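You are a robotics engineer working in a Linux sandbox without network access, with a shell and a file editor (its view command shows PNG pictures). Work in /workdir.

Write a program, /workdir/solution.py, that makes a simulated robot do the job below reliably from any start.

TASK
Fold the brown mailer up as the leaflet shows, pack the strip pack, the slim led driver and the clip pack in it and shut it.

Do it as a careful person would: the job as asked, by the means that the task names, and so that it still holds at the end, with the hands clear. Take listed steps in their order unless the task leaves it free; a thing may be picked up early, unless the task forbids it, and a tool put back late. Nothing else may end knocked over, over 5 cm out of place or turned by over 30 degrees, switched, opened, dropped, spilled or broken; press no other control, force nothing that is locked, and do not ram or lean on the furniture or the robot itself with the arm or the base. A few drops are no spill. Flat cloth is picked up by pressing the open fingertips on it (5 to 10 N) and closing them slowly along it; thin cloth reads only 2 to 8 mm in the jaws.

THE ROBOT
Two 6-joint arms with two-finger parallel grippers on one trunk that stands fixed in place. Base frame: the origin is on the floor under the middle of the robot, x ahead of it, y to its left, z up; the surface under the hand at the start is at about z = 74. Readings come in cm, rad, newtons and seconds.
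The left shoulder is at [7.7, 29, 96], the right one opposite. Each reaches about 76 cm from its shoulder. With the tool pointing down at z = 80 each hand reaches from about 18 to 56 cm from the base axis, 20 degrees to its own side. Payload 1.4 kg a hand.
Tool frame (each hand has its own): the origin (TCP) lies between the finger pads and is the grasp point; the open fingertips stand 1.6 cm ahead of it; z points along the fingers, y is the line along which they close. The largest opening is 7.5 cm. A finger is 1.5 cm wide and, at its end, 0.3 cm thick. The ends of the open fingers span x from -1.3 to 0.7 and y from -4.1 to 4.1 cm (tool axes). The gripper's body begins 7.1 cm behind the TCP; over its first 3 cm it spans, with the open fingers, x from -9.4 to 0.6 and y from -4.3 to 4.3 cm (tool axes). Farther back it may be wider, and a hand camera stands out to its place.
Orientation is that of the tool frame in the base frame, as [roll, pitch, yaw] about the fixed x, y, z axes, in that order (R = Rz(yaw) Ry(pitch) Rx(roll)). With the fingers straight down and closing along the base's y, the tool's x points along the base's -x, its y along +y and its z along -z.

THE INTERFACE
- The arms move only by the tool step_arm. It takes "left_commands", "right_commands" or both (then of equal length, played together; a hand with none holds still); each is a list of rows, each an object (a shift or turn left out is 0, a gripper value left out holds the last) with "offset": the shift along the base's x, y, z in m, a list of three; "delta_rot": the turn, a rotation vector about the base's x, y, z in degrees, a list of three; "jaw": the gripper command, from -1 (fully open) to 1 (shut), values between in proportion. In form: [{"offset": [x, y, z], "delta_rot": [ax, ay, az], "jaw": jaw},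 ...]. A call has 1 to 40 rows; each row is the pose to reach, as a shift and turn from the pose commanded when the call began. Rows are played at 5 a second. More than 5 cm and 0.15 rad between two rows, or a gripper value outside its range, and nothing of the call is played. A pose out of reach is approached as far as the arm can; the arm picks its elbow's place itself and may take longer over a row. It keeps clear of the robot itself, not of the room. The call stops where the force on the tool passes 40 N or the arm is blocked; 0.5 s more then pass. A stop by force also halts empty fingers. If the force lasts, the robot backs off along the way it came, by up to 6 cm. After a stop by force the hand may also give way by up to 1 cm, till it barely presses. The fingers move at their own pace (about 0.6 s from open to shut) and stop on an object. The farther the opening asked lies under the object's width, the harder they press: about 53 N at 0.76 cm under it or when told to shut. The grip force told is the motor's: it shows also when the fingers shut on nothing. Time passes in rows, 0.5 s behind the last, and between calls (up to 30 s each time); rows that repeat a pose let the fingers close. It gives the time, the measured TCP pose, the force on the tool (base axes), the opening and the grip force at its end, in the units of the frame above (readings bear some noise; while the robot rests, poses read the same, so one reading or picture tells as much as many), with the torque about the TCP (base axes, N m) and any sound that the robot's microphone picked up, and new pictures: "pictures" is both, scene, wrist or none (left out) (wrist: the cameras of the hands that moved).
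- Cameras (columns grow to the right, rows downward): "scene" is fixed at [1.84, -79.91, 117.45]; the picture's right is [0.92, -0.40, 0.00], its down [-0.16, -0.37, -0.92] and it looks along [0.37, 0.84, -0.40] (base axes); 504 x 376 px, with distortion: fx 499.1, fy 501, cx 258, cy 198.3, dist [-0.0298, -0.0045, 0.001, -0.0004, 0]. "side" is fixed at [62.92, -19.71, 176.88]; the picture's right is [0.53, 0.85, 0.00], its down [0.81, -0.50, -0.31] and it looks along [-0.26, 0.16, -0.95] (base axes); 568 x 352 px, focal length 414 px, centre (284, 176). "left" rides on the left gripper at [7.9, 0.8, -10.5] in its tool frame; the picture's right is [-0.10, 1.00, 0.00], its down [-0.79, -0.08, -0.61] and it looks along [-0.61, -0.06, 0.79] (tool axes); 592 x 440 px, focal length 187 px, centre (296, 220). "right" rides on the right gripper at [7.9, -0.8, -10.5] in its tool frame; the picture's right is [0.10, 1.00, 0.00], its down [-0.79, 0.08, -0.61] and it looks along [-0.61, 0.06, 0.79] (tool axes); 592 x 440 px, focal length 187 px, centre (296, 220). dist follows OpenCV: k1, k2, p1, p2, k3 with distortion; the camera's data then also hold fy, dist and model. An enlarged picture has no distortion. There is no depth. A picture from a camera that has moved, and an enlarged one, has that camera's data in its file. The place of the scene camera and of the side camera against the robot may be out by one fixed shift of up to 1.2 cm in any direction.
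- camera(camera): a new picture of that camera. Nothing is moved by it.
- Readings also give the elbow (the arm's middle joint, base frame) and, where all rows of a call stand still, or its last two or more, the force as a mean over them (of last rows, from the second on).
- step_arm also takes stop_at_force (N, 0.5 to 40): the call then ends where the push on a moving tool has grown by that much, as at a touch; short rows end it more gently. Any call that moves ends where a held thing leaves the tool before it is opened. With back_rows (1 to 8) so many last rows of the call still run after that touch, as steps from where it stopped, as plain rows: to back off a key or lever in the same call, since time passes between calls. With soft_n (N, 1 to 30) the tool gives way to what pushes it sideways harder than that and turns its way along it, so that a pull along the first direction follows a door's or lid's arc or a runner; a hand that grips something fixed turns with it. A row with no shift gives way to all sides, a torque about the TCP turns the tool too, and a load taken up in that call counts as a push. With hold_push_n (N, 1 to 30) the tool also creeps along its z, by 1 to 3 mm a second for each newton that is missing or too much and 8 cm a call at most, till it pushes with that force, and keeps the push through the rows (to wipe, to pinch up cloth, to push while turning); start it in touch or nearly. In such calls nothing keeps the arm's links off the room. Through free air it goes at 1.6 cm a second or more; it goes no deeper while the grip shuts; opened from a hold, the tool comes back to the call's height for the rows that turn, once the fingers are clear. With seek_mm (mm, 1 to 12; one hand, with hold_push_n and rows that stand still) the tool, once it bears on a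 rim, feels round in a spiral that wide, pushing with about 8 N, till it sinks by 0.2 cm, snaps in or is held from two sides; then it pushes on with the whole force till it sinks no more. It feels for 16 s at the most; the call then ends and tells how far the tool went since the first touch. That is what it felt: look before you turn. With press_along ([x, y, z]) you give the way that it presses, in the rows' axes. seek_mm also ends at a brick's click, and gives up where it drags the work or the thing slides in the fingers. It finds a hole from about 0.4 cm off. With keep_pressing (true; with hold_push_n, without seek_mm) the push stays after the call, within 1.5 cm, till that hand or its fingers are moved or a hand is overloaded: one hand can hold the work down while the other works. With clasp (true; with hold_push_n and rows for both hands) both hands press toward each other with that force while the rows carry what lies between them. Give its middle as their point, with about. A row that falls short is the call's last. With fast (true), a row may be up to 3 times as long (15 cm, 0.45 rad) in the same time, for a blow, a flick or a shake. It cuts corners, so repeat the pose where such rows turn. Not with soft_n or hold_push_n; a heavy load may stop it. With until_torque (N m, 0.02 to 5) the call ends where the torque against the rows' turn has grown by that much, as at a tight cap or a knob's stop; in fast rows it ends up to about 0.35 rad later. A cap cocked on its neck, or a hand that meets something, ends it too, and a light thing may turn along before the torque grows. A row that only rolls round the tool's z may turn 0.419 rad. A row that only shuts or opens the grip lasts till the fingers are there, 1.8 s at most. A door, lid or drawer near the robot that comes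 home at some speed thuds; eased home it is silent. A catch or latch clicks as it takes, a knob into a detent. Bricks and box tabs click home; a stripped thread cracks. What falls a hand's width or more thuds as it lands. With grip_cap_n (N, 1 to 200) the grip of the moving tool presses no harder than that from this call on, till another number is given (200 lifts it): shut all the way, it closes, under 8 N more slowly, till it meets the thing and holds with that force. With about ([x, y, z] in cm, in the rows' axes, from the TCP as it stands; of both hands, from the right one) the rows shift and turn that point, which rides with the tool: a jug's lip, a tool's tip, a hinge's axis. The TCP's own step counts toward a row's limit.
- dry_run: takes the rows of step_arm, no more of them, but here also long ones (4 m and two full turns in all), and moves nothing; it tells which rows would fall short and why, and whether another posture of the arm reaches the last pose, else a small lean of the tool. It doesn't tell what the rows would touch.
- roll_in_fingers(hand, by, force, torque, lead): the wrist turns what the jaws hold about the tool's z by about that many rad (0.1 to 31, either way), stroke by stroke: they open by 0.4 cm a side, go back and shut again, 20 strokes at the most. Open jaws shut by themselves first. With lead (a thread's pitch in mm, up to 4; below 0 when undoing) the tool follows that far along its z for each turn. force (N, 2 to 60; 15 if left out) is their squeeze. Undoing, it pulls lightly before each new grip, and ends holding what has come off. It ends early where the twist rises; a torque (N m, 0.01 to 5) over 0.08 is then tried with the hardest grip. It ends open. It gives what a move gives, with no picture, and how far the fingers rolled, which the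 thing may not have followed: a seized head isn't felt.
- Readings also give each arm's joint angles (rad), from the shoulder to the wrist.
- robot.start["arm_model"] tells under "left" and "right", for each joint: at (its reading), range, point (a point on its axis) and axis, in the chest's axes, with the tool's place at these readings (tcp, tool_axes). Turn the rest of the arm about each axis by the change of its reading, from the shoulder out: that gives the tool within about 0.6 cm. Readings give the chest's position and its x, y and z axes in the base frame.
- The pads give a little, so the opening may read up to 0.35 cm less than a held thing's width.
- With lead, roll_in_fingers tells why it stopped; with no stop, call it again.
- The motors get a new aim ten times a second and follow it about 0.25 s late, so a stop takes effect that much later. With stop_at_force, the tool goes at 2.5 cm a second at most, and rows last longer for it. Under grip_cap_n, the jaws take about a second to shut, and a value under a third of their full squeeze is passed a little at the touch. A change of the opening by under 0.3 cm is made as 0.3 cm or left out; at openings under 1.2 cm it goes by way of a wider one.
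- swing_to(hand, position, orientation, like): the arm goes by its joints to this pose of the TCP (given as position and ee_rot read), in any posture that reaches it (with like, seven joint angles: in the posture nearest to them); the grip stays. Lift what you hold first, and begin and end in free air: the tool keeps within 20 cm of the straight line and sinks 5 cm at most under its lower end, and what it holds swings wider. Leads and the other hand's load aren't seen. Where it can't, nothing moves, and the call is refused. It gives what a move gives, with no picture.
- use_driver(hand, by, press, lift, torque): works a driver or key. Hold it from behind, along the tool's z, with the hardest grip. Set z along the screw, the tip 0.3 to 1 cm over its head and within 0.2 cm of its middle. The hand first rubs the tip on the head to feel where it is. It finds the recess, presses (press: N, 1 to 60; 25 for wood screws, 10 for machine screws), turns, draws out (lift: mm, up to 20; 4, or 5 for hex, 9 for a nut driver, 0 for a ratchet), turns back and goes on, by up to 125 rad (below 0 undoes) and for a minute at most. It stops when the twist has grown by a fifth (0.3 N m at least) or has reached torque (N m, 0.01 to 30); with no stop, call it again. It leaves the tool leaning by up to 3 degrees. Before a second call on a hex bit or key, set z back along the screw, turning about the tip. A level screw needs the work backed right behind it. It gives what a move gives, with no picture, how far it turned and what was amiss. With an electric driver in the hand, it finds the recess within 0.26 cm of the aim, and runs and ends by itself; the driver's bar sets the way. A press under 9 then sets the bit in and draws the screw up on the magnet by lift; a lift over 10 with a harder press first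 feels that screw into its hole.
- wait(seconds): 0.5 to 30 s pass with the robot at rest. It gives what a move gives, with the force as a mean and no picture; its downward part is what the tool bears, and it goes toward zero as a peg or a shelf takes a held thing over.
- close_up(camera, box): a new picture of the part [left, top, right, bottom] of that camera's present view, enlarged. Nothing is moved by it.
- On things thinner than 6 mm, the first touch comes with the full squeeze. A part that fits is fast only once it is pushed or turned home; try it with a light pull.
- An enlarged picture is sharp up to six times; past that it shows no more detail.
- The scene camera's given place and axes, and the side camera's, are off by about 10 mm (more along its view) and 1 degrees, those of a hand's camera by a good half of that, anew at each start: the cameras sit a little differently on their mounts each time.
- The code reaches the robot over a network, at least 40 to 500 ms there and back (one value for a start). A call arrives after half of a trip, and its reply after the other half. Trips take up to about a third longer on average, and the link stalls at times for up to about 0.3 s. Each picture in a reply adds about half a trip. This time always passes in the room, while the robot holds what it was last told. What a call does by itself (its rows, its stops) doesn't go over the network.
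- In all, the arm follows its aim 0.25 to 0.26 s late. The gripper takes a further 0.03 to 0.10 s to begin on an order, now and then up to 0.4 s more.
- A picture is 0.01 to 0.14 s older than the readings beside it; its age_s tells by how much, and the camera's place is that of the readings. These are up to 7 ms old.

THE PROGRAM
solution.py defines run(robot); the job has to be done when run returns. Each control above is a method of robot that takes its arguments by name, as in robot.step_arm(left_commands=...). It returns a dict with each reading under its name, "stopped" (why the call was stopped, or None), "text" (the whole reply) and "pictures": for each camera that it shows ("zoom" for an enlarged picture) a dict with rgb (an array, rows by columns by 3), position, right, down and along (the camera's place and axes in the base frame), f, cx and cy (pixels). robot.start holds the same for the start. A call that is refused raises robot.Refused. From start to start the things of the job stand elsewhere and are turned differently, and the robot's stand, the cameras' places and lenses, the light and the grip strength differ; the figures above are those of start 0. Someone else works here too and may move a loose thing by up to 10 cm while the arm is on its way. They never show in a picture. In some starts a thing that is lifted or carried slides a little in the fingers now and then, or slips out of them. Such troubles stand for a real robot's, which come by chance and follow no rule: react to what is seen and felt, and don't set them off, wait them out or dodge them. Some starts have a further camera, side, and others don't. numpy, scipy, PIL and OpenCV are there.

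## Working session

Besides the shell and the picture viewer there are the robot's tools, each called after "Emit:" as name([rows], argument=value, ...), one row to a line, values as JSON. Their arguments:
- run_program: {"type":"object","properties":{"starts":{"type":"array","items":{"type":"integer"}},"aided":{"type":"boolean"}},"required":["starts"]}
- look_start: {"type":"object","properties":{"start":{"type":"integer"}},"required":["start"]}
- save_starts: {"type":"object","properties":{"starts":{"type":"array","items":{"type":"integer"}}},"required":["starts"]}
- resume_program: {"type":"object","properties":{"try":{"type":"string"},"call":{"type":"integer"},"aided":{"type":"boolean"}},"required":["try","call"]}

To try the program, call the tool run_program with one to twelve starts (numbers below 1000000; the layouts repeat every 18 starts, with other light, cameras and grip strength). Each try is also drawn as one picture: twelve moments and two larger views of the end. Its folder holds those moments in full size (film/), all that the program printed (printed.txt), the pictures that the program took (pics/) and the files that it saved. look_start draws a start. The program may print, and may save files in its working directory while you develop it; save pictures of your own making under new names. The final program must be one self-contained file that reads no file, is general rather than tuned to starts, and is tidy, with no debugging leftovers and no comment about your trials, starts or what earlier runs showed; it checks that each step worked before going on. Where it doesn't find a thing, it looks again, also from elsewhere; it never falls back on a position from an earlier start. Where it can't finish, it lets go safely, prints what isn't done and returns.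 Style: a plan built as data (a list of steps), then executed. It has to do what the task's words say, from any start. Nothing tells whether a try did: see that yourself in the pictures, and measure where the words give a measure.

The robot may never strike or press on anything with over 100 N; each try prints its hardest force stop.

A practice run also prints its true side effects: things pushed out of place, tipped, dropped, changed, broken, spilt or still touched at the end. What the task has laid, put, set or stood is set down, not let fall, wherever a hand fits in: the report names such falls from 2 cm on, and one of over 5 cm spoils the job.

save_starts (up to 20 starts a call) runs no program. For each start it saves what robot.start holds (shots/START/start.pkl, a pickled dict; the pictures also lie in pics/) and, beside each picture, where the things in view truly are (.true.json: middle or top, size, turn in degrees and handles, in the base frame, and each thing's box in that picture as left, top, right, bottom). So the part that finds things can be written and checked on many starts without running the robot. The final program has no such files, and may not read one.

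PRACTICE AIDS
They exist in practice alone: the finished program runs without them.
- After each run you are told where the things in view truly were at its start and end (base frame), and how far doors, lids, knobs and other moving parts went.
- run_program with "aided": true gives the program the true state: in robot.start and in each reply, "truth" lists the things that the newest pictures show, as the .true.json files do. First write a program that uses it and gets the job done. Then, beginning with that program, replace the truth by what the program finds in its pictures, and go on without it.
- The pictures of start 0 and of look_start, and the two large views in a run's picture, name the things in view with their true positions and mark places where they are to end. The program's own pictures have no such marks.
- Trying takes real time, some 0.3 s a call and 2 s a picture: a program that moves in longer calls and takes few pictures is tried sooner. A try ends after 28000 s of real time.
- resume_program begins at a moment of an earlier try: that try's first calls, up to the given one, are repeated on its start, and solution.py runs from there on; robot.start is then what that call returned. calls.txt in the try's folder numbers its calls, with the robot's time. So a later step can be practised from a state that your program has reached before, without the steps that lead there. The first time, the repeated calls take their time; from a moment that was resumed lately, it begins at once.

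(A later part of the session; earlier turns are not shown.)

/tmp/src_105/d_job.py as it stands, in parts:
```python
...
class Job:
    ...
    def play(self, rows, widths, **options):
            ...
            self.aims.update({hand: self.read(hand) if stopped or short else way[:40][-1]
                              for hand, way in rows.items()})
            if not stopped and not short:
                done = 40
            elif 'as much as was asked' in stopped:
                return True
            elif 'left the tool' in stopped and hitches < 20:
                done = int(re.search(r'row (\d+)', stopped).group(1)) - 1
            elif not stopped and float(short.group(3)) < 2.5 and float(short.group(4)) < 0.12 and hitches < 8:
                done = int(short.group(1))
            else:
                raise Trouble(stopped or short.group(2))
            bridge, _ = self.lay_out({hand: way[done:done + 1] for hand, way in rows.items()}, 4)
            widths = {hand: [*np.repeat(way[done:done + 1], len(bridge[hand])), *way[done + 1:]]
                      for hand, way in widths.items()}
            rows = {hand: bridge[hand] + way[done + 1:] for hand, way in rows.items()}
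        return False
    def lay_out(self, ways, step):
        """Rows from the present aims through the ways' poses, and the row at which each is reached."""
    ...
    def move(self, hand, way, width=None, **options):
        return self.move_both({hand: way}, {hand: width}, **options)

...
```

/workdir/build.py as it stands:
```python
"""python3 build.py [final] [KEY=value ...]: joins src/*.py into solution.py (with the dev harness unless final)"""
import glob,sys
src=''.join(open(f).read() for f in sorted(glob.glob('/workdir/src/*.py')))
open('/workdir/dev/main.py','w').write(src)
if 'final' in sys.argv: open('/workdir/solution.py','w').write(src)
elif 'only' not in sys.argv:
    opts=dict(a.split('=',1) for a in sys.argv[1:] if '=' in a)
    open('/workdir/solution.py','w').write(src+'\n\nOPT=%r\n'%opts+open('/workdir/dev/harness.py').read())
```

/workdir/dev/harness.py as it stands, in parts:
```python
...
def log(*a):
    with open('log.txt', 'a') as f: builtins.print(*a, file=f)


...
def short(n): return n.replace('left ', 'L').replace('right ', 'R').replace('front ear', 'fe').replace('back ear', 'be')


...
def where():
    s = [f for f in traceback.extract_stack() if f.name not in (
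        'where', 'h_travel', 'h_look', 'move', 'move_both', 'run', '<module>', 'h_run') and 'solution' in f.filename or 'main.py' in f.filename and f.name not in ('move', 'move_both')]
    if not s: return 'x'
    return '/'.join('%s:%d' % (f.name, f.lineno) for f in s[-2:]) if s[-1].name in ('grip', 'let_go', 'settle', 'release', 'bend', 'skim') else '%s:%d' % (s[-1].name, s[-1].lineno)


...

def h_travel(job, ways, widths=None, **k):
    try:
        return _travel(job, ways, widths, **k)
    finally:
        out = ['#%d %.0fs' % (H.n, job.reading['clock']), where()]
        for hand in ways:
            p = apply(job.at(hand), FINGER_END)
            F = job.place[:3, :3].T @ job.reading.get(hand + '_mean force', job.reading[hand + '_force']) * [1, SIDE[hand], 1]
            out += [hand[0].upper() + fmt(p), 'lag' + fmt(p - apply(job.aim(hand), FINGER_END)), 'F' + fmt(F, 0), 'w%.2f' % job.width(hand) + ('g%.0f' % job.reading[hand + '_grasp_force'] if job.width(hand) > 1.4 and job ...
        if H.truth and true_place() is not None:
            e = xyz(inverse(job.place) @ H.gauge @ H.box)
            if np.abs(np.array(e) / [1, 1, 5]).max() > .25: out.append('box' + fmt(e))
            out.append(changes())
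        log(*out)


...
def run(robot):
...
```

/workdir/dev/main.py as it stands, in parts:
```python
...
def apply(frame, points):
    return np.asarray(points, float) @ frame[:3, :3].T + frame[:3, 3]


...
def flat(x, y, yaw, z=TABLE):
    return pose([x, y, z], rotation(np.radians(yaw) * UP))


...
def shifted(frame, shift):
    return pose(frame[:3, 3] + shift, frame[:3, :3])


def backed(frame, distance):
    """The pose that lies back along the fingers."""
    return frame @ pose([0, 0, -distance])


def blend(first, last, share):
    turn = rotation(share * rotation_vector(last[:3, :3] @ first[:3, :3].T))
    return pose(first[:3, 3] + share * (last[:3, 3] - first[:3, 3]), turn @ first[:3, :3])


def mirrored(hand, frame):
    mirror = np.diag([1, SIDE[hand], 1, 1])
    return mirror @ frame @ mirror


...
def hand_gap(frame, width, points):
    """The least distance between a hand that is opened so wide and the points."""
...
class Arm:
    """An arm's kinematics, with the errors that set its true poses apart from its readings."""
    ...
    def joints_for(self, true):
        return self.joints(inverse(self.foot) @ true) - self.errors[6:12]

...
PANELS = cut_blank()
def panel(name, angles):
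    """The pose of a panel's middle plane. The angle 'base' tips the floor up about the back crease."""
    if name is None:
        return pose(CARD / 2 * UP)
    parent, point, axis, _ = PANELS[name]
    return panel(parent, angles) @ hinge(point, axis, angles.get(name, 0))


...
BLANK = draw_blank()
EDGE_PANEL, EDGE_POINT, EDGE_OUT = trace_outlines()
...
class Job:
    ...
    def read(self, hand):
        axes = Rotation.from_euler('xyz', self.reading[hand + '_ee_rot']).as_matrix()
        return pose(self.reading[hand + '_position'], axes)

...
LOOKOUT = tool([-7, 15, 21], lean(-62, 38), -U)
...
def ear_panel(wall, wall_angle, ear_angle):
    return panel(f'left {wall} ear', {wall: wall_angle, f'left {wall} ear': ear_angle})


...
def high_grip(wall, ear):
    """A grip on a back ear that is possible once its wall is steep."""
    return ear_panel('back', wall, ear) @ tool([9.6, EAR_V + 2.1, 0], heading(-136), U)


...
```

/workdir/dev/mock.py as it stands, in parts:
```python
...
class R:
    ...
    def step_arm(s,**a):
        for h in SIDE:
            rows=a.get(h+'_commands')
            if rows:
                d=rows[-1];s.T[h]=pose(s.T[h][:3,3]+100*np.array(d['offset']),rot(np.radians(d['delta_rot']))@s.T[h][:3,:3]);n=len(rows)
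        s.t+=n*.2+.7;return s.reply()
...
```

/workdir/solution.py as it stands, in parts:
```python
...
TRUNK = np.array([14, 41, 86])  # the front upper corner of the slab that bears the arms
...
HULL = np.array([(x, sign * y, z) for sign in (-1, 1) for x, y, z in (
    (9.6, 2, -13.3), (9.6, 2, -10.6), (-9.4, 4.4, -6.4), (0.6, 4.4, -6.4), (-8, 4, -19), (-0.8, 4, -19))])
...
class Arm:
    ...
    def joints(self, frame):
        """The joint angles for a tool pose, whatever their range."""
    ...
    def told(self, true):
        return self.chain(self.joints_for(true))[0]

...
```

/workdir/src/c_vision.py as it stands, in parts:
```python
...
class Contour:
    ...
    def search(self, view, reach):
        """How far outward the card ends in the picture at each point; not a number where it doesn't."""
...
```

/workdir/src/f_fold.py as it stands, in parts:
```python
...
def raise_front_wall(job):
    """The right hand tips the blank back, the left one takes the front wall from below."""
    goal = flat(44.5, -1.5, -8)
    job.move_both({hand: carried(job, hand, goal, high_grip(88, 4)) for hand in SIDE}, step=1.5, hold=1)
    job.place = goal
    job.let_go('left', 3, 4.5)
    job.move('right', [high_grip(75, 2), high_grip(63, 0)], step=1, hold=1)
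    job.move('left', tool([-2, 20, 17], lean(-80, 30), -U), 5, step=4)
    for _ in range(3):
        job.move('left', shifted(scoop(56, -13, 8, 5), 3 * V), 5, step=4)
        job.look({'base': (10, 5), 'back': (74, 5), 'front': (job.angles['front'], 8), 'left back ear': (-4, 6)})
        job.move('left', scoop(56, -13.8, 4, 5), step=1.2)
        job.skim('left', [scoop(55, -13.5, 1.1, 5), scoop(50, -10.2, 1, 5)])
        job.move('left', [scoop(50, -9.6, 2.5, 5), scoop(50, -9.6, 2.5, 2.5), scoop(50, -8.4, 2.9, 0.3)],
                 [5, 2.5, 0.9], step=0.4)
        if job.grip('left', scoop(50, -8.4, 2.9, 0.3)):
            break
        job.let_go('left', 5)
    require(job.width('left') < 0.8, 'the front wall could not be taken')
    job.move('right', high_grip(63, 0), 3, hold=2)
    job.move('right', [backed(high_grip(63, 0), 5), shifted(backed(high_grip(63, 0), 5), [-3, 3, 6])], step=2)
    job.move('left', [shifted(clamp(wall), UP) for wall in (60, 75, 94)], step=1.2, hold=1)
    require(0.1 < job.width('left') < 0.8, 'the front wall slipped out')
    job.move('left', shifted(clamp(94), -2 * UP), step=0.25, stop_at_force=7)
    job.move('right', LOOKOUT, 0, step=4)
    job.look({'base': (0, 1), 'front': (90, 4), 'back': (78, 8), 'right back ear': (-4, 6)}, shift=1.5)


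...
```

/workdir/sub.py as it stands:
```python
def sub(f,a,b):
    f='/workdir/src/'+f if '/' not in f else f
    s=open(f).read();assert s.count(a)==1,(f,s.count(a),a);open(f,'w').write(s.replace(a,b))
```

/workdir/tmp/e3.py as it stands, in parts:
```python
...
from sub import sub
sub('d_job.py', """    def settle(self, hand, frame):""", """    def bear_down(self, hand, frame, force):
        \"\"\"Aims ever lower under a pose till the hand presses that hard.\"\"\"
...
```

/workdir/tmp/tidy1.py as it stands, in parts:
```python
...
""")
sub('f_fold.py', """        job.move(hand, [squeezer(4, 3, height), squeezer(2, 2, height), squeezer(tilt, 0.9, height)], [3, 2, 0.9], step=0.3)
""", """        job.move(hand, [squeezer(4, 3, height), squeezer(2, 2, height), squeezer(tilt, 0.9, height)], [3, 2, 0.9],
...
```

View /workdir/runs/107_start148078/film.png

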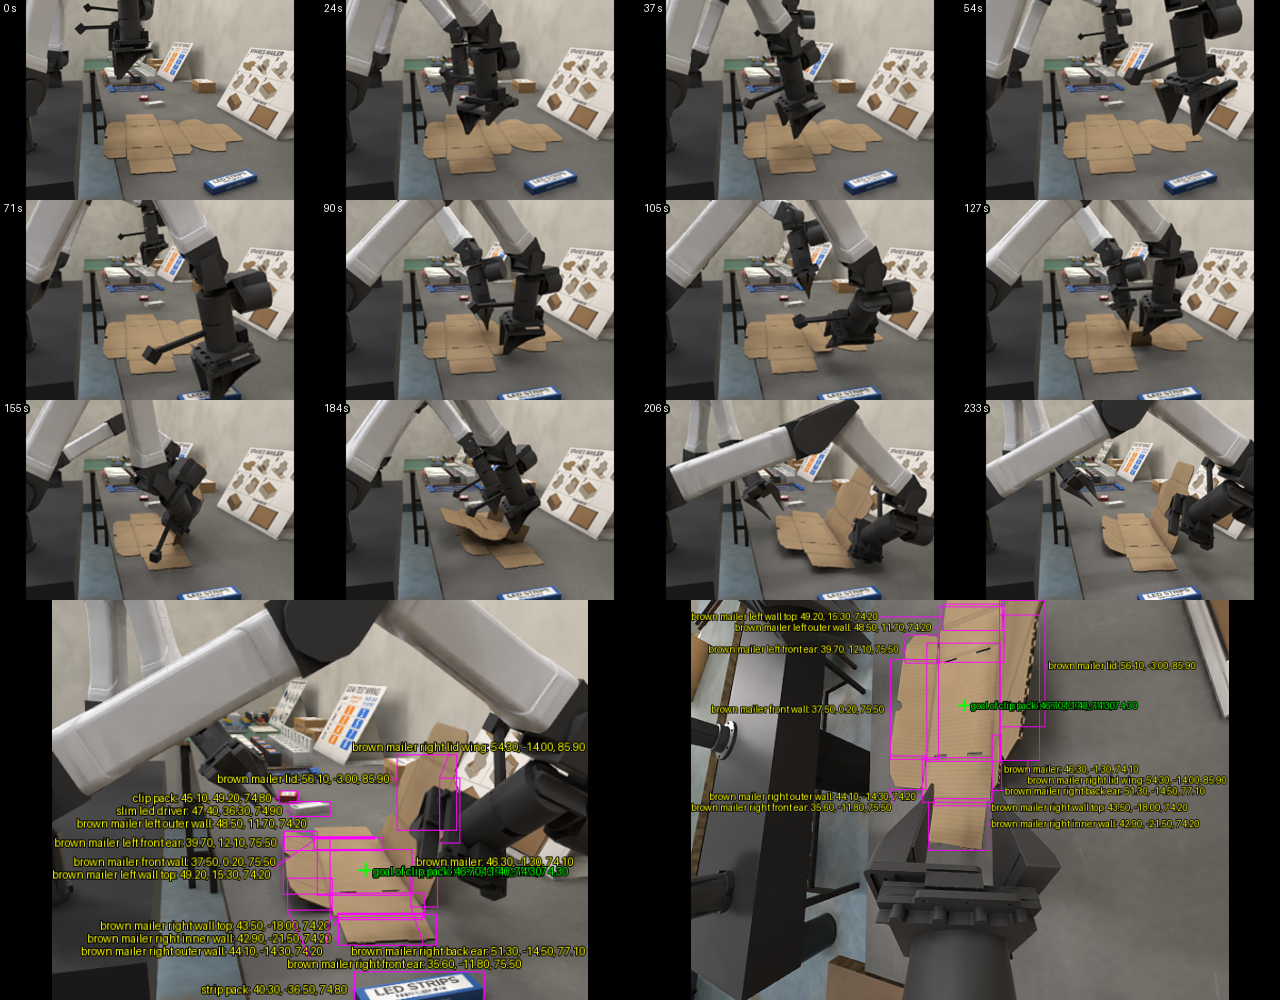

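```bash
cd /workdir && python3 - <<'EOF'
import glob,re,collections
D=collections.defaultdict(list)
fs=sorted(glob.glob('runs/10[0-5]_*/log.txt')+glob.glob('runs/09[6-9]_*/log.txt'))
print(len(fs))
for f in fs:
    L=open(f).read().split('\n')
    for i,l in enumerate(L):
        m=re.search(r'!!.*step_arm.*out of reach.*?row (\d+) \((.*?)short by ([\d.]+) cm and ([\d.]+) rad',l)
        if m:
            nxt=next(x for x in L[i:] if x.startswith('#'))
            D[(re.sub(r':\d+','',nxt.split()[2]),m.group(2)[:22])].append((float(m.group(3)),float(m.group(4)),f.split('/')[1][:3]+'/'+f.split('start')[1].split('/')[0],nxt.split()[2]))
for k,v in D.items(): print(k,len(v),len({x[2] for x in v}),sorted(v)[-3:])
EOF
python3 build.py until=centre_the_mailer; sed -n '120,200p' dev/harness.py | grep -n "until" 
```

```text
44
('raise_front_wall', 'row 7: joint 4 at its ') 2 2 [(1.0, 0.0, '103/59', 'raise_front_wall:1203'), (1.9, 0.017, '097/46', 'raise_front_wall:1188')]
('draw_blank_near', 'row 1: the arm would m') 2 2 [(0.2, 0.052, '097/50', 'draw_blank_near:1111'), (0.3, 0.052, '104/68', 'draw_blank_near:1134')]
72:        if H.title.replace(' ', '_') == OPT.get('until'): break
```

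```bash
cd /workdir && cat > tmp/t20.py <<'EOF'
import sys; sys.path.insert(0,'dev')
from main import *
arm=Arm('right',np.eye(4))
def mj(place,frame):
    try: j=arm.joints_for(place@mirrored('right',frame))
    except Trouble: return None
    return np.minimum(j-arm.LOW,arm.HIGH-j)
g=high_grip(63,0)
print(np.round(g,2))
for x in (44.5,46.5,48.5):
    P=flat(x,-1.5,-9)
    for name,f in [('grip',g),('back5',backed(g,5)),('back3.5',backed(g,3.5)),('old',shifted(backed(g,5),[-3,3,6])),('a',shifted(backed(g,5),[-6,3,3])),('b',shifted(backed(g,5),[-6,5,2])),('look',LOOKOUT),
        ('blend.3',blend(shifted(backed(g,5),[-3,3,6]),LOOKOUT,.3)),('blend2 .3',blend(backed(g,5),LOOKOUT,.3)),('blend2 .5',blend(backed(g,5),LOOKOUT,.5))]:
        m=mj(P,f)
        print(x,name,np.round(f[:3,3],1),None if m is None else np.round(m,2))
EOF
python3 tmp/t20.py; grep -n "raise_front_wall" runs/103_start59/log.txt | cut -c1-210
```

```text
[[ 0.32 -0.89 -0.33  8.08]
 [-0.72  0.   -0.69 12.76]
 [ 0.62  0.45 -0.64  4.41]
 [ 0.    0.    0.    1.  ]]
44.5 grip [ 8.1 12.8  4.4] [2.57 0.86 1.09 0.38 0.71 0.3 ]
44.5 back5 [ 9.7 16.2  7.6] [2.49 0.84 0.92 0.15 0.74 0.4 ]
44.5 back3.5 [ 9.2 15.2  6.7] [2.52 0.85 0.98 0.22 0.73 0.37]
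44.5 old [ 6.7 19.2 13.6] [2.43 1.08 1.14 0.08 0.77 0.48]
44.5 a [ 3.7 19.2 10.6] [2.43 1.14 1.39 0.27 0.77 0.48]
44.5 b [ 3.7 21.2  9.6] [2.38 1.11 1.38 0.25 0.79 0.54]
44.5 look [-7.4 15.9 22.3] [2.75 1.41 0.9  0.93 1.1  1.53]
44.5 blend.3 [ 2.5 18.2 16.2] [2.5  1.38 1.45 0.35 0.91 0.81]
44.5 blend2 .3 [ 4.6 16.1 12. ] [2.55 1.24 1.38 0.45 0.9  0.75]
44.5 blend2 .5 [ 1.2 16.1 14.9] [2.59 1.51 1.39 0.63 0.98 0.98]
46.5 grip [ 8.1 12.8  4.4] [2.57 0.77 0.89 0.27 0.71 0.3 ]
46.5 back5 [ 9.7 16.2  7.6] [2.5  0.71 0.65 0.02 0.74 0.4 ]
46.5 back3.5 [ 9.2 15.2  6.7] [2.52 0.74 0.74 0.1  0.73 0.37]
46.5 old [ 6.7 19.2 13.6] [2.44 0.99 0.96 0.   0.76 0.47]
46.5 a [ 3.7 19.2 10.6] [2.44 1.07 1.25 0.21 0.76 0.47]
46.5 b [ 3.7 21.2  9.6] [2.39 1.04 1.24 0.19 0.78 0.53]
46.5 look [-7.4 15.9 22.3] [2.74 1.49 0.98 0.93 1.09 1.54]
46.5 blend.3 [ 2.5 18.2 16.2] [2.51 1.31 1.32 0.3  0.91 0.81]
46.5 blend2 .3 [ 4.6 16.1 12. ] [2.55 1.16 1.23 0.39 0.9  0.75]
46.5 blend2 .5 [ 1.2 16.1 14.9] [2.59 1.43 1.51 0.58 0.98 0.98]
48.5 grip [ 8.1 12.8  4.4] [2.57 0.62 0.59 0.12 0.71 0.3 ]
48.5 back5 [ 9.7 16.2  7.6] None
48.5 back3.5 [ 9.2 15.2  6.7] None
48.5 old [ 6.7 19.2 13.6] [ 2.44  0.86  0.72 -0.11  0.76  0.47]
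48.5 a [ 3.7 19.2 10.6] [2.44 0.99 1.09 0.13 0.76 0.46]
48.5 b [ 3.7 21.2  9.6] [2.4  0.96 1.07 0.11 0.78 0.52]
48.5 look [-7.4 15.9 22.3] [2.73 1.56 1.05 0.93 1.09 1.55]
48.5 blend.3 [ 2.5 18.2 16.2] [2.51 1.22 1.17 0.23 0.91 0.8 ]
48.5 blend2 .3 [ 4.6 16.1 12. ] [2.55 1.07 1.07 0.31 0.9  0.75]
48.5 blend2 .5 [ 1.2 16.1 14.9] [2.59 1.36 1.39 0.53 0.98 0.98]
129:#170 256s raise_front_wall:1186 L[5.6 9.3 4.1] lag[-0.0 0.1 0.2] F[-7 1 2] w0.21 R[2.1 13.8 3.5] lag[-0.1 0.1 -0.3] F[3 1 -1] w0.21 box[-1.9 -1.3 -8.8] Rbe=4 back=87 Lbe=5
130:#171 257s raise_front_wall:1188/let_go:748 L[5.6 11.6 4.1] lag[-0.2 -0.1 0.0] F[5 1 -2] w3.01 Lbe=-2
131:#172 258s raise_front_wall:1188/let_go:749 L[5.5 14.7 7.5] lag[-0.2 -0.1 0.2] F[3 -0 -2] w3.01 
132:#173 260s raise_front_wall:1189 R[7.6 11.7 3.3] lag[0.0 0.1 -0.2] F[-5 -1 2] w0.21 box[0.2 0.3 -0.3] Rbe=-1 back=72 base=8
133:#174 263s raise_front_wall:1190 L[-2.1 19.8 17.2] lag[-0.1 -0.2 0.2] F[5 1 1] w5.00 box[0.2 0.3 -0.4] 
134:#175 268s raise_front_wall:1192 L[-11.0 8.1 9.7] lag[-0.1 -0.1 0.4] F[-0 0 2] w5.00 box[0.2 0.3 -0.2] 
135:  LOOK raise_front_wall:1193 0.2s err[0.13 -0.04 0.23] base 8/8 back 72/72 front 1/1 Lbe -4/-3 
136:#178 270s raise_front_wall:1194 L[-11.8 5.0 5.8] lag[-0.0 -0.2 0.4] F[-1 1 -0] w5.00 
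137:#179 273s raise_front_wall:1195/skim:754 L[-8.7 5.3 2.5] lag[-0.4 0.1 -0.1] F[-2 0 2] w5.00 
138:#180 276s raise_front_wall:1196 L[-8.3 5.1 3.3] lag[-0.1 -0.1 0.3] F[-3 3 4] w1.01 box[1.4 -0.1 -1.6] front=26 base=6
139:#181 282s raise_front_wall:1198/grip:739 L[-7.9 5.0 3.7] lag[0.4 -0.2 0.7] F[-1 1 2] w0.32 box[1.1 -0.2 -1.1] front=43 back=67 base=2
140:#182 283s raise_front_wall:1198/grip:742 L[-8.1 5.0 3.5] lag[0.1 -0.2 0.5] F[-2 1 2] w0.70 box[1.3 -0.1 -1.6] front=35 base=4
141:#183 284s raise_front_wall:1198/grip:743 L[-7.9 5.0 3.7] lag[0.4 -0.2 0.7] F[-1 0 3] w0.24 box[1.0 -0.2 -1.3] front=46 base=2
142:#184 286s raise_front_wall:1202 R[7.6 11.8 3.3] lag[0.0 0.2 -0.2] F[0 1 -0] w3.01 box[1.0 -0.1 -1.4] Rbe=-3
144:#185 288s raise_front_wall:1203 R[6.7 17.6 11.5] lag[0.0 0.0 0.0] F[5 -1 -0] w3.01 box[1.0 -0.2 -1.3] 
145:#186 290s raise_front_wall:1204 L[-4.6 5.0 4.6] lag[1.1 -0.2 0.6] F[-2 1 4] w0.28 box[1.5 -0.2 -1.1] front=89
147:#187 292s raise_front_wall:1206 L[-4.4 4.8 4.5] lag[0.0 0.0 0.0] F[1 -1 3] w0.28 box[1.5 -0.2 -1.1] base=0
148:#188 296s raise_front_wall:1207 R[-7.0 15.0 20.9] lag[0.0 -0.0 -0.1] F[0 0 -0] w0.00 box[1.5 -0.2 -1.1] 
149:  LOOK raise_front_wall:1208 0.2s err[0.09 -0.11 -0.10] base 0/0 front 88/89 back 67/67 Rbe -4/-3 
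```

Emit:
run_program(starts=[148078], aided=true)

```text
start 148078: the program ran to its end; ended at 245 s after 139 calls; force stops 0; side effects: mailer front is still touched; picture: runs/108_start148078/film.png
truly, at the start (base frame, cm): brown mailer middle [35.2, 0.4, 74.1], turned -97.0 degrees; strip pack middle [47.4, -32.2, 74.8], turned 11.0 degrees; brown mailer inside top [35.6, 0.4, 74.3], turned -97.0 degrees; slim led driver middle [47.4, 36.3, 74.9], turned 14.0 degrees; clip pack middle [45.1, 49.2, 74.8], turned -107.0 degrees; brown mailer front wall middle [26.1, 1.5, 74.1], turned to 0.0 degrees (shut 90.0, open 0.0); brown mailer right front ear middle [24.8, -10.6, 74.1], turned to -0.0 degrees (shut 90.0, open 0.0); brown mailer right outer wall middle [33.7, -12.7, 74.1], turned to -0.0 degrees (shut 90.0, open 0.0); brown mailer left front ear middle [27.6, 13.5, 74.1], turned to -0.0 degrees (shut 90.0, open 0.0); brown mailer right wall top middle [33.3, -16.4, 74.1], turned to 0.0 degrees (shut 90.0, open 0.0); brown mailer back wall middle [44.5, -0.7, 74.1], turned to -0.0 degrees (shut 90.0, open 0.0); brown mailer left outer wall middle [36.8, 13.5, 74.1], turned to -0.0 degrees (shut 90.0, open 0.0); brown mailer right inner wall middle [32.9, -20.0, 74.1], turned to 0.0 degrees (shut 90.0, open 0.0); brown mailer right back ear middle [42.9, -12.7, 74.1], turned to 0.0 degrees (shut 90.0, open 0.0); brown mailer left wall top middle [37.2, 17.2, 74.1], turned to 0.0 degrees (shut 90.0, open 0.0); brown mailer left inner wall middle [37.6, 20.8, 74.1], turned to 0.0 degrees (shut 90.0, open 0.0)
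truly, at the end (base frame, cm): brown mailer middle [45.5, -0.9, 74.1], turned -99.0 degrees; strip pack middle [40.5, -36.4, 74.8], turned 0.0 degrees; brown mailer inside top [45.9, -0.9, 74.3], turned -99.0 degrees; slim led driver middle [47.4, 36.3, 74.9], turned 14.0 degrees; clip pack middle [45.1, 49.2, 74.8], turned -107.0 degrees; brown mailer front wall middle [39.8, 0.0, 77.5], turned to 92.3 degrees (shut 90.0, open 0.0); brown mailer left front ear middle [41.7, 12.0, 77.4], turned to 1.0 degrees (shut 90.0, open 0.0); brown mailer left outer wall middle [47.5, 12.2, 74.2], turned to 0.7 degrees (shut 90.0, open 0.0); brown mailer left wall top middle [48.1, 15.8, 74.2], turned to 0.0 degrees (shut 90.0, open 0.0); brown mailer back wall middle [52.4, -2.0, 77.3], turned to 71.2 degrees (shut 90.0, open 0.0); brown mailer left back ear middle [54.4, 10.0, 77.1], turned to -3.8 degrees (shut 90.0, open 0.0); brown mailer left inner wall middle [48.7, 19.4, 74.3], turned to -0.0 degrees (shut 90.0, open 0.0); brown mailer left lid wing middle [57.0, 8.6, 86.0], turned to 0.1 degrees (shut 90.0, open 0.0); brown mailer right front ear middle [37.9, -12.0, 77.4], turned to 0.2 degrees (shut 90.0, open 0.0); brown mailer lid middle [55.3, -2.4, 85.9], turned to -0.0 degrees (shut 90.0, open 0.0); brown mailer right outer wall middle [43.4, -13.9, 74.2], turned to 0.0 degrees (shut 90.0, open 0.0)
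truly, parts that move: brown mailer front wall turns from 90 (shut) to 0 (open) degrees: 0 at the start, 0 to 92.3 on the way, 92.3 at the end; brown mailer right front ear turns from 90 (shut) to 0 (open) degrees: -0 at the start, -0 to 0.2 on the way, 0.2 at the end; brown mailer right outer wall turns from 90 (shut) to 0 (open) degrees: -0 at the start, -0.1 to 0.3 on the way, 0 at the end; brown mailer left front ear turns from 90 (shut) to 0 (open) degrees: -0 at the start, -0 to 1 on the way, 1 at the end; brown mailer right wall top turns from 90 (shut) to 0 (open) degrees: 0 at the start, 0 to 0 on the way, 0 at the end; brown mailer back wall turns from 90 (shut) to 0 (open) degrees: -0 at the start, -0 to 162.2 on the way, 71.2 at the end; brown mailer left outer wall turns from 90 (shut) to 0 (open) degrees: -0 at the start, -0 to 1.5 on the way, 0.7 at the end; brown mailer right inner wall turns from 90 (shut) to 0 (open) degrees: 0 at the start, 0 to 0 on the way, -0 at the end
```

```bash
cd /workdir && grep -n "raise_front_wall\|!!" runs/108_start148078/log.txt | tail -24 | cut -c1-230; sed -n '120,220p' dev/harness.py | grep -n "def h_run" -A32 | cut -c1-170; cat R
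```

```text
18:   !! #35 dry_run ['every row is in reach']
89:#117 199s raise_front_wall:1198 L[5.7 9.6 4.0] lag[0.2 0.2 0.2] F[-4 4 1] w0.21 R[2.1 13.4 3.8] lag[-0.2 -0.1 -0.1] F[1 2 -0] w0.21 box[-1.9 -1.1 -8.5] back=87 Rbe=4 Lbe=5
90:#118 200s raise_front_wall:1200/let_go:752 L[5.9 11.8 3.9] lag[-0.1 0.0 -0.1] F[3 0 -2] w3.01 Lbe=-3
91:#119 201s raise_front_wall:1200/let_go:753 L[6.0 14.9 7.2] lag[0.1 0.0 -0.0] F[-3 -1 1] w3.01 
92:#120 203s raise_front_wall:1201 R[7.6 11.4 3.6] lag[0.0 -0.2 0.2] F[-4 -0 2] w0.21 box[0.0 0.4 0.3] back=72 Rbe=-1 base=9
93:#121 207s raise_front_wall:1202 L[-1.9 19.8 16.9] lag[0.1 -0.2 -0.1] F[-3 -0 -2] w5.01 box[0.0 0.4 0.4] 
94:#122 211s raise_front_wall:1204 L[-11.0 8.3 9.4] lag[-0.1 0.1 0.0] F[3 0 -0] w5.01 box[0.0 0.4 0.4] 
95:  LOOK raise_front_wall:1205 0.2s err[0.07 -0.11 0.56] base 9/9 back 73/72 front 0/1 Lbe -4/-4 
96:#125 214s raise_front_wall:1206 L[-11.7 5.3 5.3] lag[0.1 0.1 -0.1] F[-1 1 1] w5.01 
97:#126 217s raise_front_wall:1207/skim:758 L[-8.5 5.3 2.4] lag[-0.2 0.1 -0.2] F[-2 1 2] w5.01 
98:   !! #127 step_arm ['stopped in row 11 (left hand): the held thing left the tool; the commanded pose is now the measured one']
99:#128 221s raise_front_wall:1208 L[-7.8 5.0 3.5] lag[0.5 -0.2 0.5] F[-2 1 4] w0.85 box[0.6 -0.2 0.3] front=29
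100:#129 227s raise_front_wall:1210/grip:743 L[-7.8 5.0 3.5] lag[0.5 -0.2 0.5] F[-1 1 3] w0.85 box[0.6 -0.2 0.3] 
101:#130 228s raise_front_wall:1210/grip:746 L[-7.9 5.0 3.4] lag[0.4 -0.2 0.4] F[-1 0 2] w1.22 box[0.6 -0.2 0.3] front=24 back=74
102:#131 230s raise_front_wall:1210/grip:747 L[-7.6 4.9 3.7] lag[0.7 -0.3 0.7] F[-0 -0 3] w0.22 box[0.3 -0.3 0.6] front=40 back=71 base=7
103:#132 231s raise_front_wall:1214 R[7.3 11.6 3.4] lag[-0.2 0.1 -0.1] F[0 1 -0] w3.01 box[0.2 -0.3 0.5] Rbe=-2
104:#133 233s raise_front_wall:1215 R[6.0 17.8 12.5] lag[-0.2 -0.2 -0.2] F[6 1 -1] w3.01 box[0.2 -0.3 0.3] 
105:#134 236s raise_front_wall:1216 L[-5.2 4.9 3.9] lag[0.5 -0.3 -0.0] F[0 -0 2] w0.22 box[0.5 -0.4 -0.3] front=88 base=4
106:   !! #135 step_arm ["stopped in row 6 (left hand): the force on the tool changed by as much as was asked; the commanded pose now lies on the row's line, as far along as the tool got"]
107:#135 238s raise_front_wall:1218 L[-5.1 4.9 3.2] lag[0.0 0.0 0.0] F[-0 -0 3] w0.22 box[0.6 -0.4 -0.3] front=92 base=0
108:#136 242s raise_front_wall:1219 R[-7.4 14.7 21.0] lag[-0.4 -0.3 -0.0] F[3 -1 2] w0.00 box[0.6 -0.4 -0.3] 
109:  LOOK raise_front_wall:1220 0.2s err[0.08 -0.13 -0.03] base 0/0 front 92/92 back 71/71 Rbe -3/-2 
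#!/usr/bin/env python3
"""./R run...: per step, the number of calls in each try; marks steps that took more calls than usual"""
import sys,glob,re,collections,numpy as np
T=collections.defaultdict(dict)
for r in sys.argv[1:]:
    for d in sorted(glob.glob('/workdir/runs/%03d_*/log.txt'%int(r))):
        last=None;name=d.split('/')[-2]
        for l in open(d):
            m=re.match(r'=== call (\d+), (\d+) s: (.*)',l)
            if m:
                if last: T[last[2]][name]=int(m[1])-int(last[0])
                last=m.groups()
            elif re.search('STOPPED|CRASH',l): print(name,l[:200].strip())
            elif l.startswith('final'):
                A=eval(l[6:]);bad={k:v for k,v in A.items() if not (v==0 if k=='base' else 98<=v<=104 if 'wing' in k else 86<=v<=93)}
                if bad: print(name,'final odd',bad)
for t,c in T.items():
    med=np.median(list(c.values()))
    odd=['%s:%d'%(n.replace('_start','/'),v) for n,v in c.items() if v>med+max(2,0.15*med)]
    if odd: print('%-26s usual %d; '%(t,med),' '.join(odd))
```

```bash
cd /workdir && cat > tmp/t21.py <<'EOF'
import sys; sys.path.insert(0,'dev')
from main import *
arm=Arm('right',np.eye(4))
def mj(place,frame):
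    try: j=arm.joints_for(place@mirrored('right',frame))
    except Trouble: return -1
    return np.minimum(j-arm.LOW,arm.HIGH-j).min()
def pts(A,skip=()):
    out=[]
    for n,(name,(*_,o)) in enumerate(PANELS.items()):
        if name in skip: continue
        cells=np.argwhere(BLANK==n); cells=cells[(cells%4==0).all(1)]
        P=np.r_[np.c_[(cells-350)/10,np.zeros(len(cells))],EDGE_POINT[EDGE_PANEL==n]]
        out.append(apply(panel(name,A),P))
    return np.concatenate(out)
g=high_grip(63,0)
C={'old':[backed(g,5),shifted(backed(g,5),[-3,3,6])],
   'a':[backed(g,4),shifted(backed(g,4),[-6,4,3])],
   'a45':[backed(g,4.5),shifted(backed(g,4.5),[-6,3,3])],
   'c':[shifted(backed(g,4.5),[-.7,.5,0]),shifted(backed(g,4.5),[-6,3,3])],
   'd':[backed(g,3),shifted(backed(g,3),[-1,2.5,0]),shifted(backed(g,3),[-6,5,4])],
   'e':[shifted(g,[0,5,1]),shifted(g,[-5,7,5])],
   'f':[shifted(g,[0,5.5,1.5]),shifted(g,[-4,7,6])],
   'g':[shifted(g,[0.5,4.5,1.5]),shifted(g,[-4,7,5])],
}
for k,w in C.items():
    way=[g,*w,LOOKOUT]
    seg=[[blend(a,b,s) for s in np.linspace(0,1,9)[1:]] for a,b in zip(way,way[1:])]
    print(k,'margin',[[round(min(mj(flat(x,-1.5,-9),f) for f in s),2) for s in seg[:-1]] for x in (44.5,46.5)])
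    for back,du in ((66,1.5),(72,0),(78,-1)):
        A={'back':back,'front':50}
        P=pts(A,['left back ear'])+[du,0,0]; E=apply(ear_panel('back',back,-3),EDGE_POINT[EDGE_PANEL==list(PANELS).index('left back ear')])+[du,0,0]
        print('    ',back,'gap',[round(min(hand_gap(f,3,P) for f in s),1) for s in seg],'ear',[round(min(hand_gap(f,3,E) for f in s),1) for s in seg])
EOF
python3 tmp/t21.py
```

```text
old margin [[np.float64(0.15), np.float64(0.08)], [np.float64(0.02), np.float64(0.0)]]
     66 gap [np.float64(1.1), np.float64(3.0), np.float64(6.4)] ear [np.float64(0.0), np.float64(1.9), np.float64(9.0)]
     72 gap [np.float64(1.9), np.float64(2.6), np.float64(4.4)] ear [np.float64(0.8), np.float64(2.7), np.float64(8.3)]
     78 gap [np.float64(2.0), np.float64(2.1), np.float64(2.8)] ear [np.float64(0.0), np.float64(2.8), np.float64(8.0)]
a margin [[np.float64(0.2), np.float64(0.22)], [np.float64(0.08), np.float64(0.11)]]
     66 gap [np.float64(1.0), np.float64(3.4), np.float64(7.8)] ear [np.float64(0.0), np.float64(0.6), np.float64(8.7)]
     72 gap [np.float64(1.8), np.float64(3.0), np.float64(5.9)] ear [np.float64(0.8), np.float64(1.5), np.float64(7.2)]
     78 gap [np.float64(1.9), np.float64(2.5), np.float64(4.7)] ear [np.float64(0.0), np.float64(1.5), np.float64(6.3)]
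a45 margin [[np.float64(0.18), np.float64(0.2)], [np.float64(0.05), np.float64(0.09)]]
     66 gap [np.float64(1.0), np.float64(3.3), np.float64(7.7)] ear [np.float64(0.0), np.float64(1.0), np.float64(8.5)]
     72 gap [np.float64(1.8), np.float64(2.9), np.float64(5.4)] ear [np.float64(0.8), np.float64(1.8), np.float64(7.0)]
     78 gap [np.float64(2.0), np.float64(2.4), np.float64(4.1)] ear [np.float64(0.0), np.float64(1.9), np.float64(6.1)]
c margin [[np.float64(0.2), np.float64(0.22)], [np.float64(0.09), np.float64(0.12)]]
     66 gap [np.float64(0.9), np.float64(3.8), np.float64(7.7)] ear [np.float64(0.0), np.float64(1.4), np.float64(8.5)]
     72 gap [np.float64(1.8), np.float64(3.6), np.float64(5.4)] ear [np.float64(0.8), np.float64(1.7), np.float64(7.0)]
     78 gap [np.float64(1.9), np.float64(2.9), np.float64(4.1)] ear [np.float64(0.0), np.float64(2.2), np.float64(6.1)]
d margin [[np.float64(0.25), np.float64(0.24), np.float64(0.25)], [np.float64(0.13), np.float64(0.13), np.float64(0.16)]]
     66 gap [np.float64(0.9), np.float64(2.7), np.float64(3.3), np.float64(8.1)] ear [np.float64(0.0), np.float64(0.0), np.float64(1.7), np.float64(9.0)]
     72 gap [np.float64(1.7), np.float64(2.8), np.float64(4.0), np.float64(6.3)] ear [np.float64(0.8), np.float64(1.0), np.float64(1.6), np.float64(7.7)]
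     78 gap [np.float64(1.8), np.float64(2.5), np.float64(4.3), np.float64(5.0)] ear [np.float64(0.0), np.float64(0.4), np.float64(2.2), np.float64(6.8)]
e margin [[np.float64(0.25), np.float64(0.26)], [np.float64(0.15), np.float64(0.17)]]
     66 gap [np.float64(0.8), np.float64(2.5), np.float64(7.3)] ear [np.float64(0.0), np.float64(1.6), np.float64(8.7)]
     72 gap [np.float64(1.6), np.float64(3.3), np.float64(6.3)] ear [np.float64(0.9), np.float64(1.6), np.float64(7.2)]
     78 gap [np.float64(1.7), np.float64(3.9), np.float64(5.0)] ear [np.float64(0.0), np.float64(1.9), np.float64(6.2)]
f margin [[np.float64(0.23), np.float64(0.24)], [np.float64(0.13), np.float64(0.14)]]
     66 gap [np.float64(0.8), np.float64(3.1), np.float64(7.7)] ear [np.float64(0.0), np.float64(2.1), np.float64(8.6)]
     72 gap [np.float64(1.6), np.float64(3.8), np.float64(5.7)] ear [np.float64(0.9), np.float64(2.2), np.float64(7.2)]
     78 gap [np.float64(1.7), np.float64(4.4), np.float64(4.6)] ear [np.float64(0.0), np.float64(2.5), np.float64(6.4)]
g margin [[np.float64(0.23), np.float64(0.24)], [np.float64(0.12), np.float64(0.14)]]
     66 gap [np.float64(0.8), np.float64(3.1), np.float64(7.3)] ear [np.float64(0.0), np.float64(1.1), np.float64(8.0)]
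     72 gap [np.float64(1.6), np.float64(3.9), np.float64(5.7)] ear [np.float64(0.8), np.float64(1.7), np.float64(6.6)]
     78 gap [np.float64(1.7), np.float64(4.4), np.float64(4.7)] ear [np.float64(0.0), np.float64(1.8), np.float64(5.8)]
```

```bash
cd /workdir && cat > tmp/e1.py <<'EOF'
from sub import sub
sub('f_fold.py', """    job.move('right', [backed(high_grip(63, 0), 5), shifted(backed(high_grip(63, 0), 5), [-3, 3, 6])], step=2)
""", """    job.move('right', [shifted(high_grip(63, 0), shift) for shift in ([0, 5.5, 1.5], [-4, 7, 6])], step=2)
""")
sub('d_job.py', "float(short.group(3)) < 2.5 and", "float(short.group(3)) < 3.5 and")
p='/workdir/dev/harness.py'; s=open(p).read()
s=s.replace("""def h_travel(job, ways, widths=None, **k):
    try:
""","""def h_margins(job, ways):
    try:
        rows = job.lay_out({h: [job.arms[h].told(f) for f in np.reshape(w, (-1, 4, 4))] for h, w in ways.items()}, 4)[0]
        for h, way in rows.items():
            a = job.arms[h]; J = np.array([a.joints(f) for f in way]); M = np.minimum(J - a.LOW, a.HIGH - J).min(0)
            trunk = min(np.linalg.norm(np.maximum(np.abs(apply(f, HULL)) - TRUNK, 0), axis=1).min() for f in way)
            with open('margins.txt', 'a') as f: builtins.print(where(), h, M.argmin() + 1, '%.3f %.1f' % (M.min(), trunk), file=f)
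    except Trouble:
        with open('margins.txt', 'a') as f: builtins.print(where(), 'any', 0, '-1 9', file=f)


def h_travel(job, ways, widths=None, **k):
    h_margins(job, ways)
    try:
""").replace("'where', 'h_travel',","'where', 'h_travel', 'h_margins',")
open(p,'w').write(s)
EOF
PYTHONPATH=/workdir python3 tmp/e1.py && python3 build.py && python3 -c "import ast;ast.parse(open('/workdir/solution.py').read())" && cat > M <<'EOF'
#!/usr/bin/env python3
"""./M run...: moves with the least joint margin"""
import sys,glob,collections,numpy as np
D=collections.defaultdict(lambda: collections.defaultdict(list))
for r in sys.argv[1:]:
    for d in sorted(glob.glob('/workdir/runs/%03d_*/margins.txt'%int(r))):
        for l in open(d):
            w,h,j,m,t=l.split(); D[w,h][d].append((float(m),int(j),float(t)))
out=[]
for k,v in D.items():
    ms=[min(x) for x in v.values()]; t=min(x[2] for y in v.values() for x in y)
    m=np.array([x[0] for x in ms])
    if m.min()<0.14 or t<2: out.append((m.min(),k,min(ms)[1],len(m),np.median(m),m.std(),t))
for o in sorted(out): print('%.2f %s j%d n=%d median %.2f sd %.2f trunk %.1f'%(o[0],' '.join(o[1]),*o[2:]))
EOF
chmod +x M
```

```text
(no output)
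```

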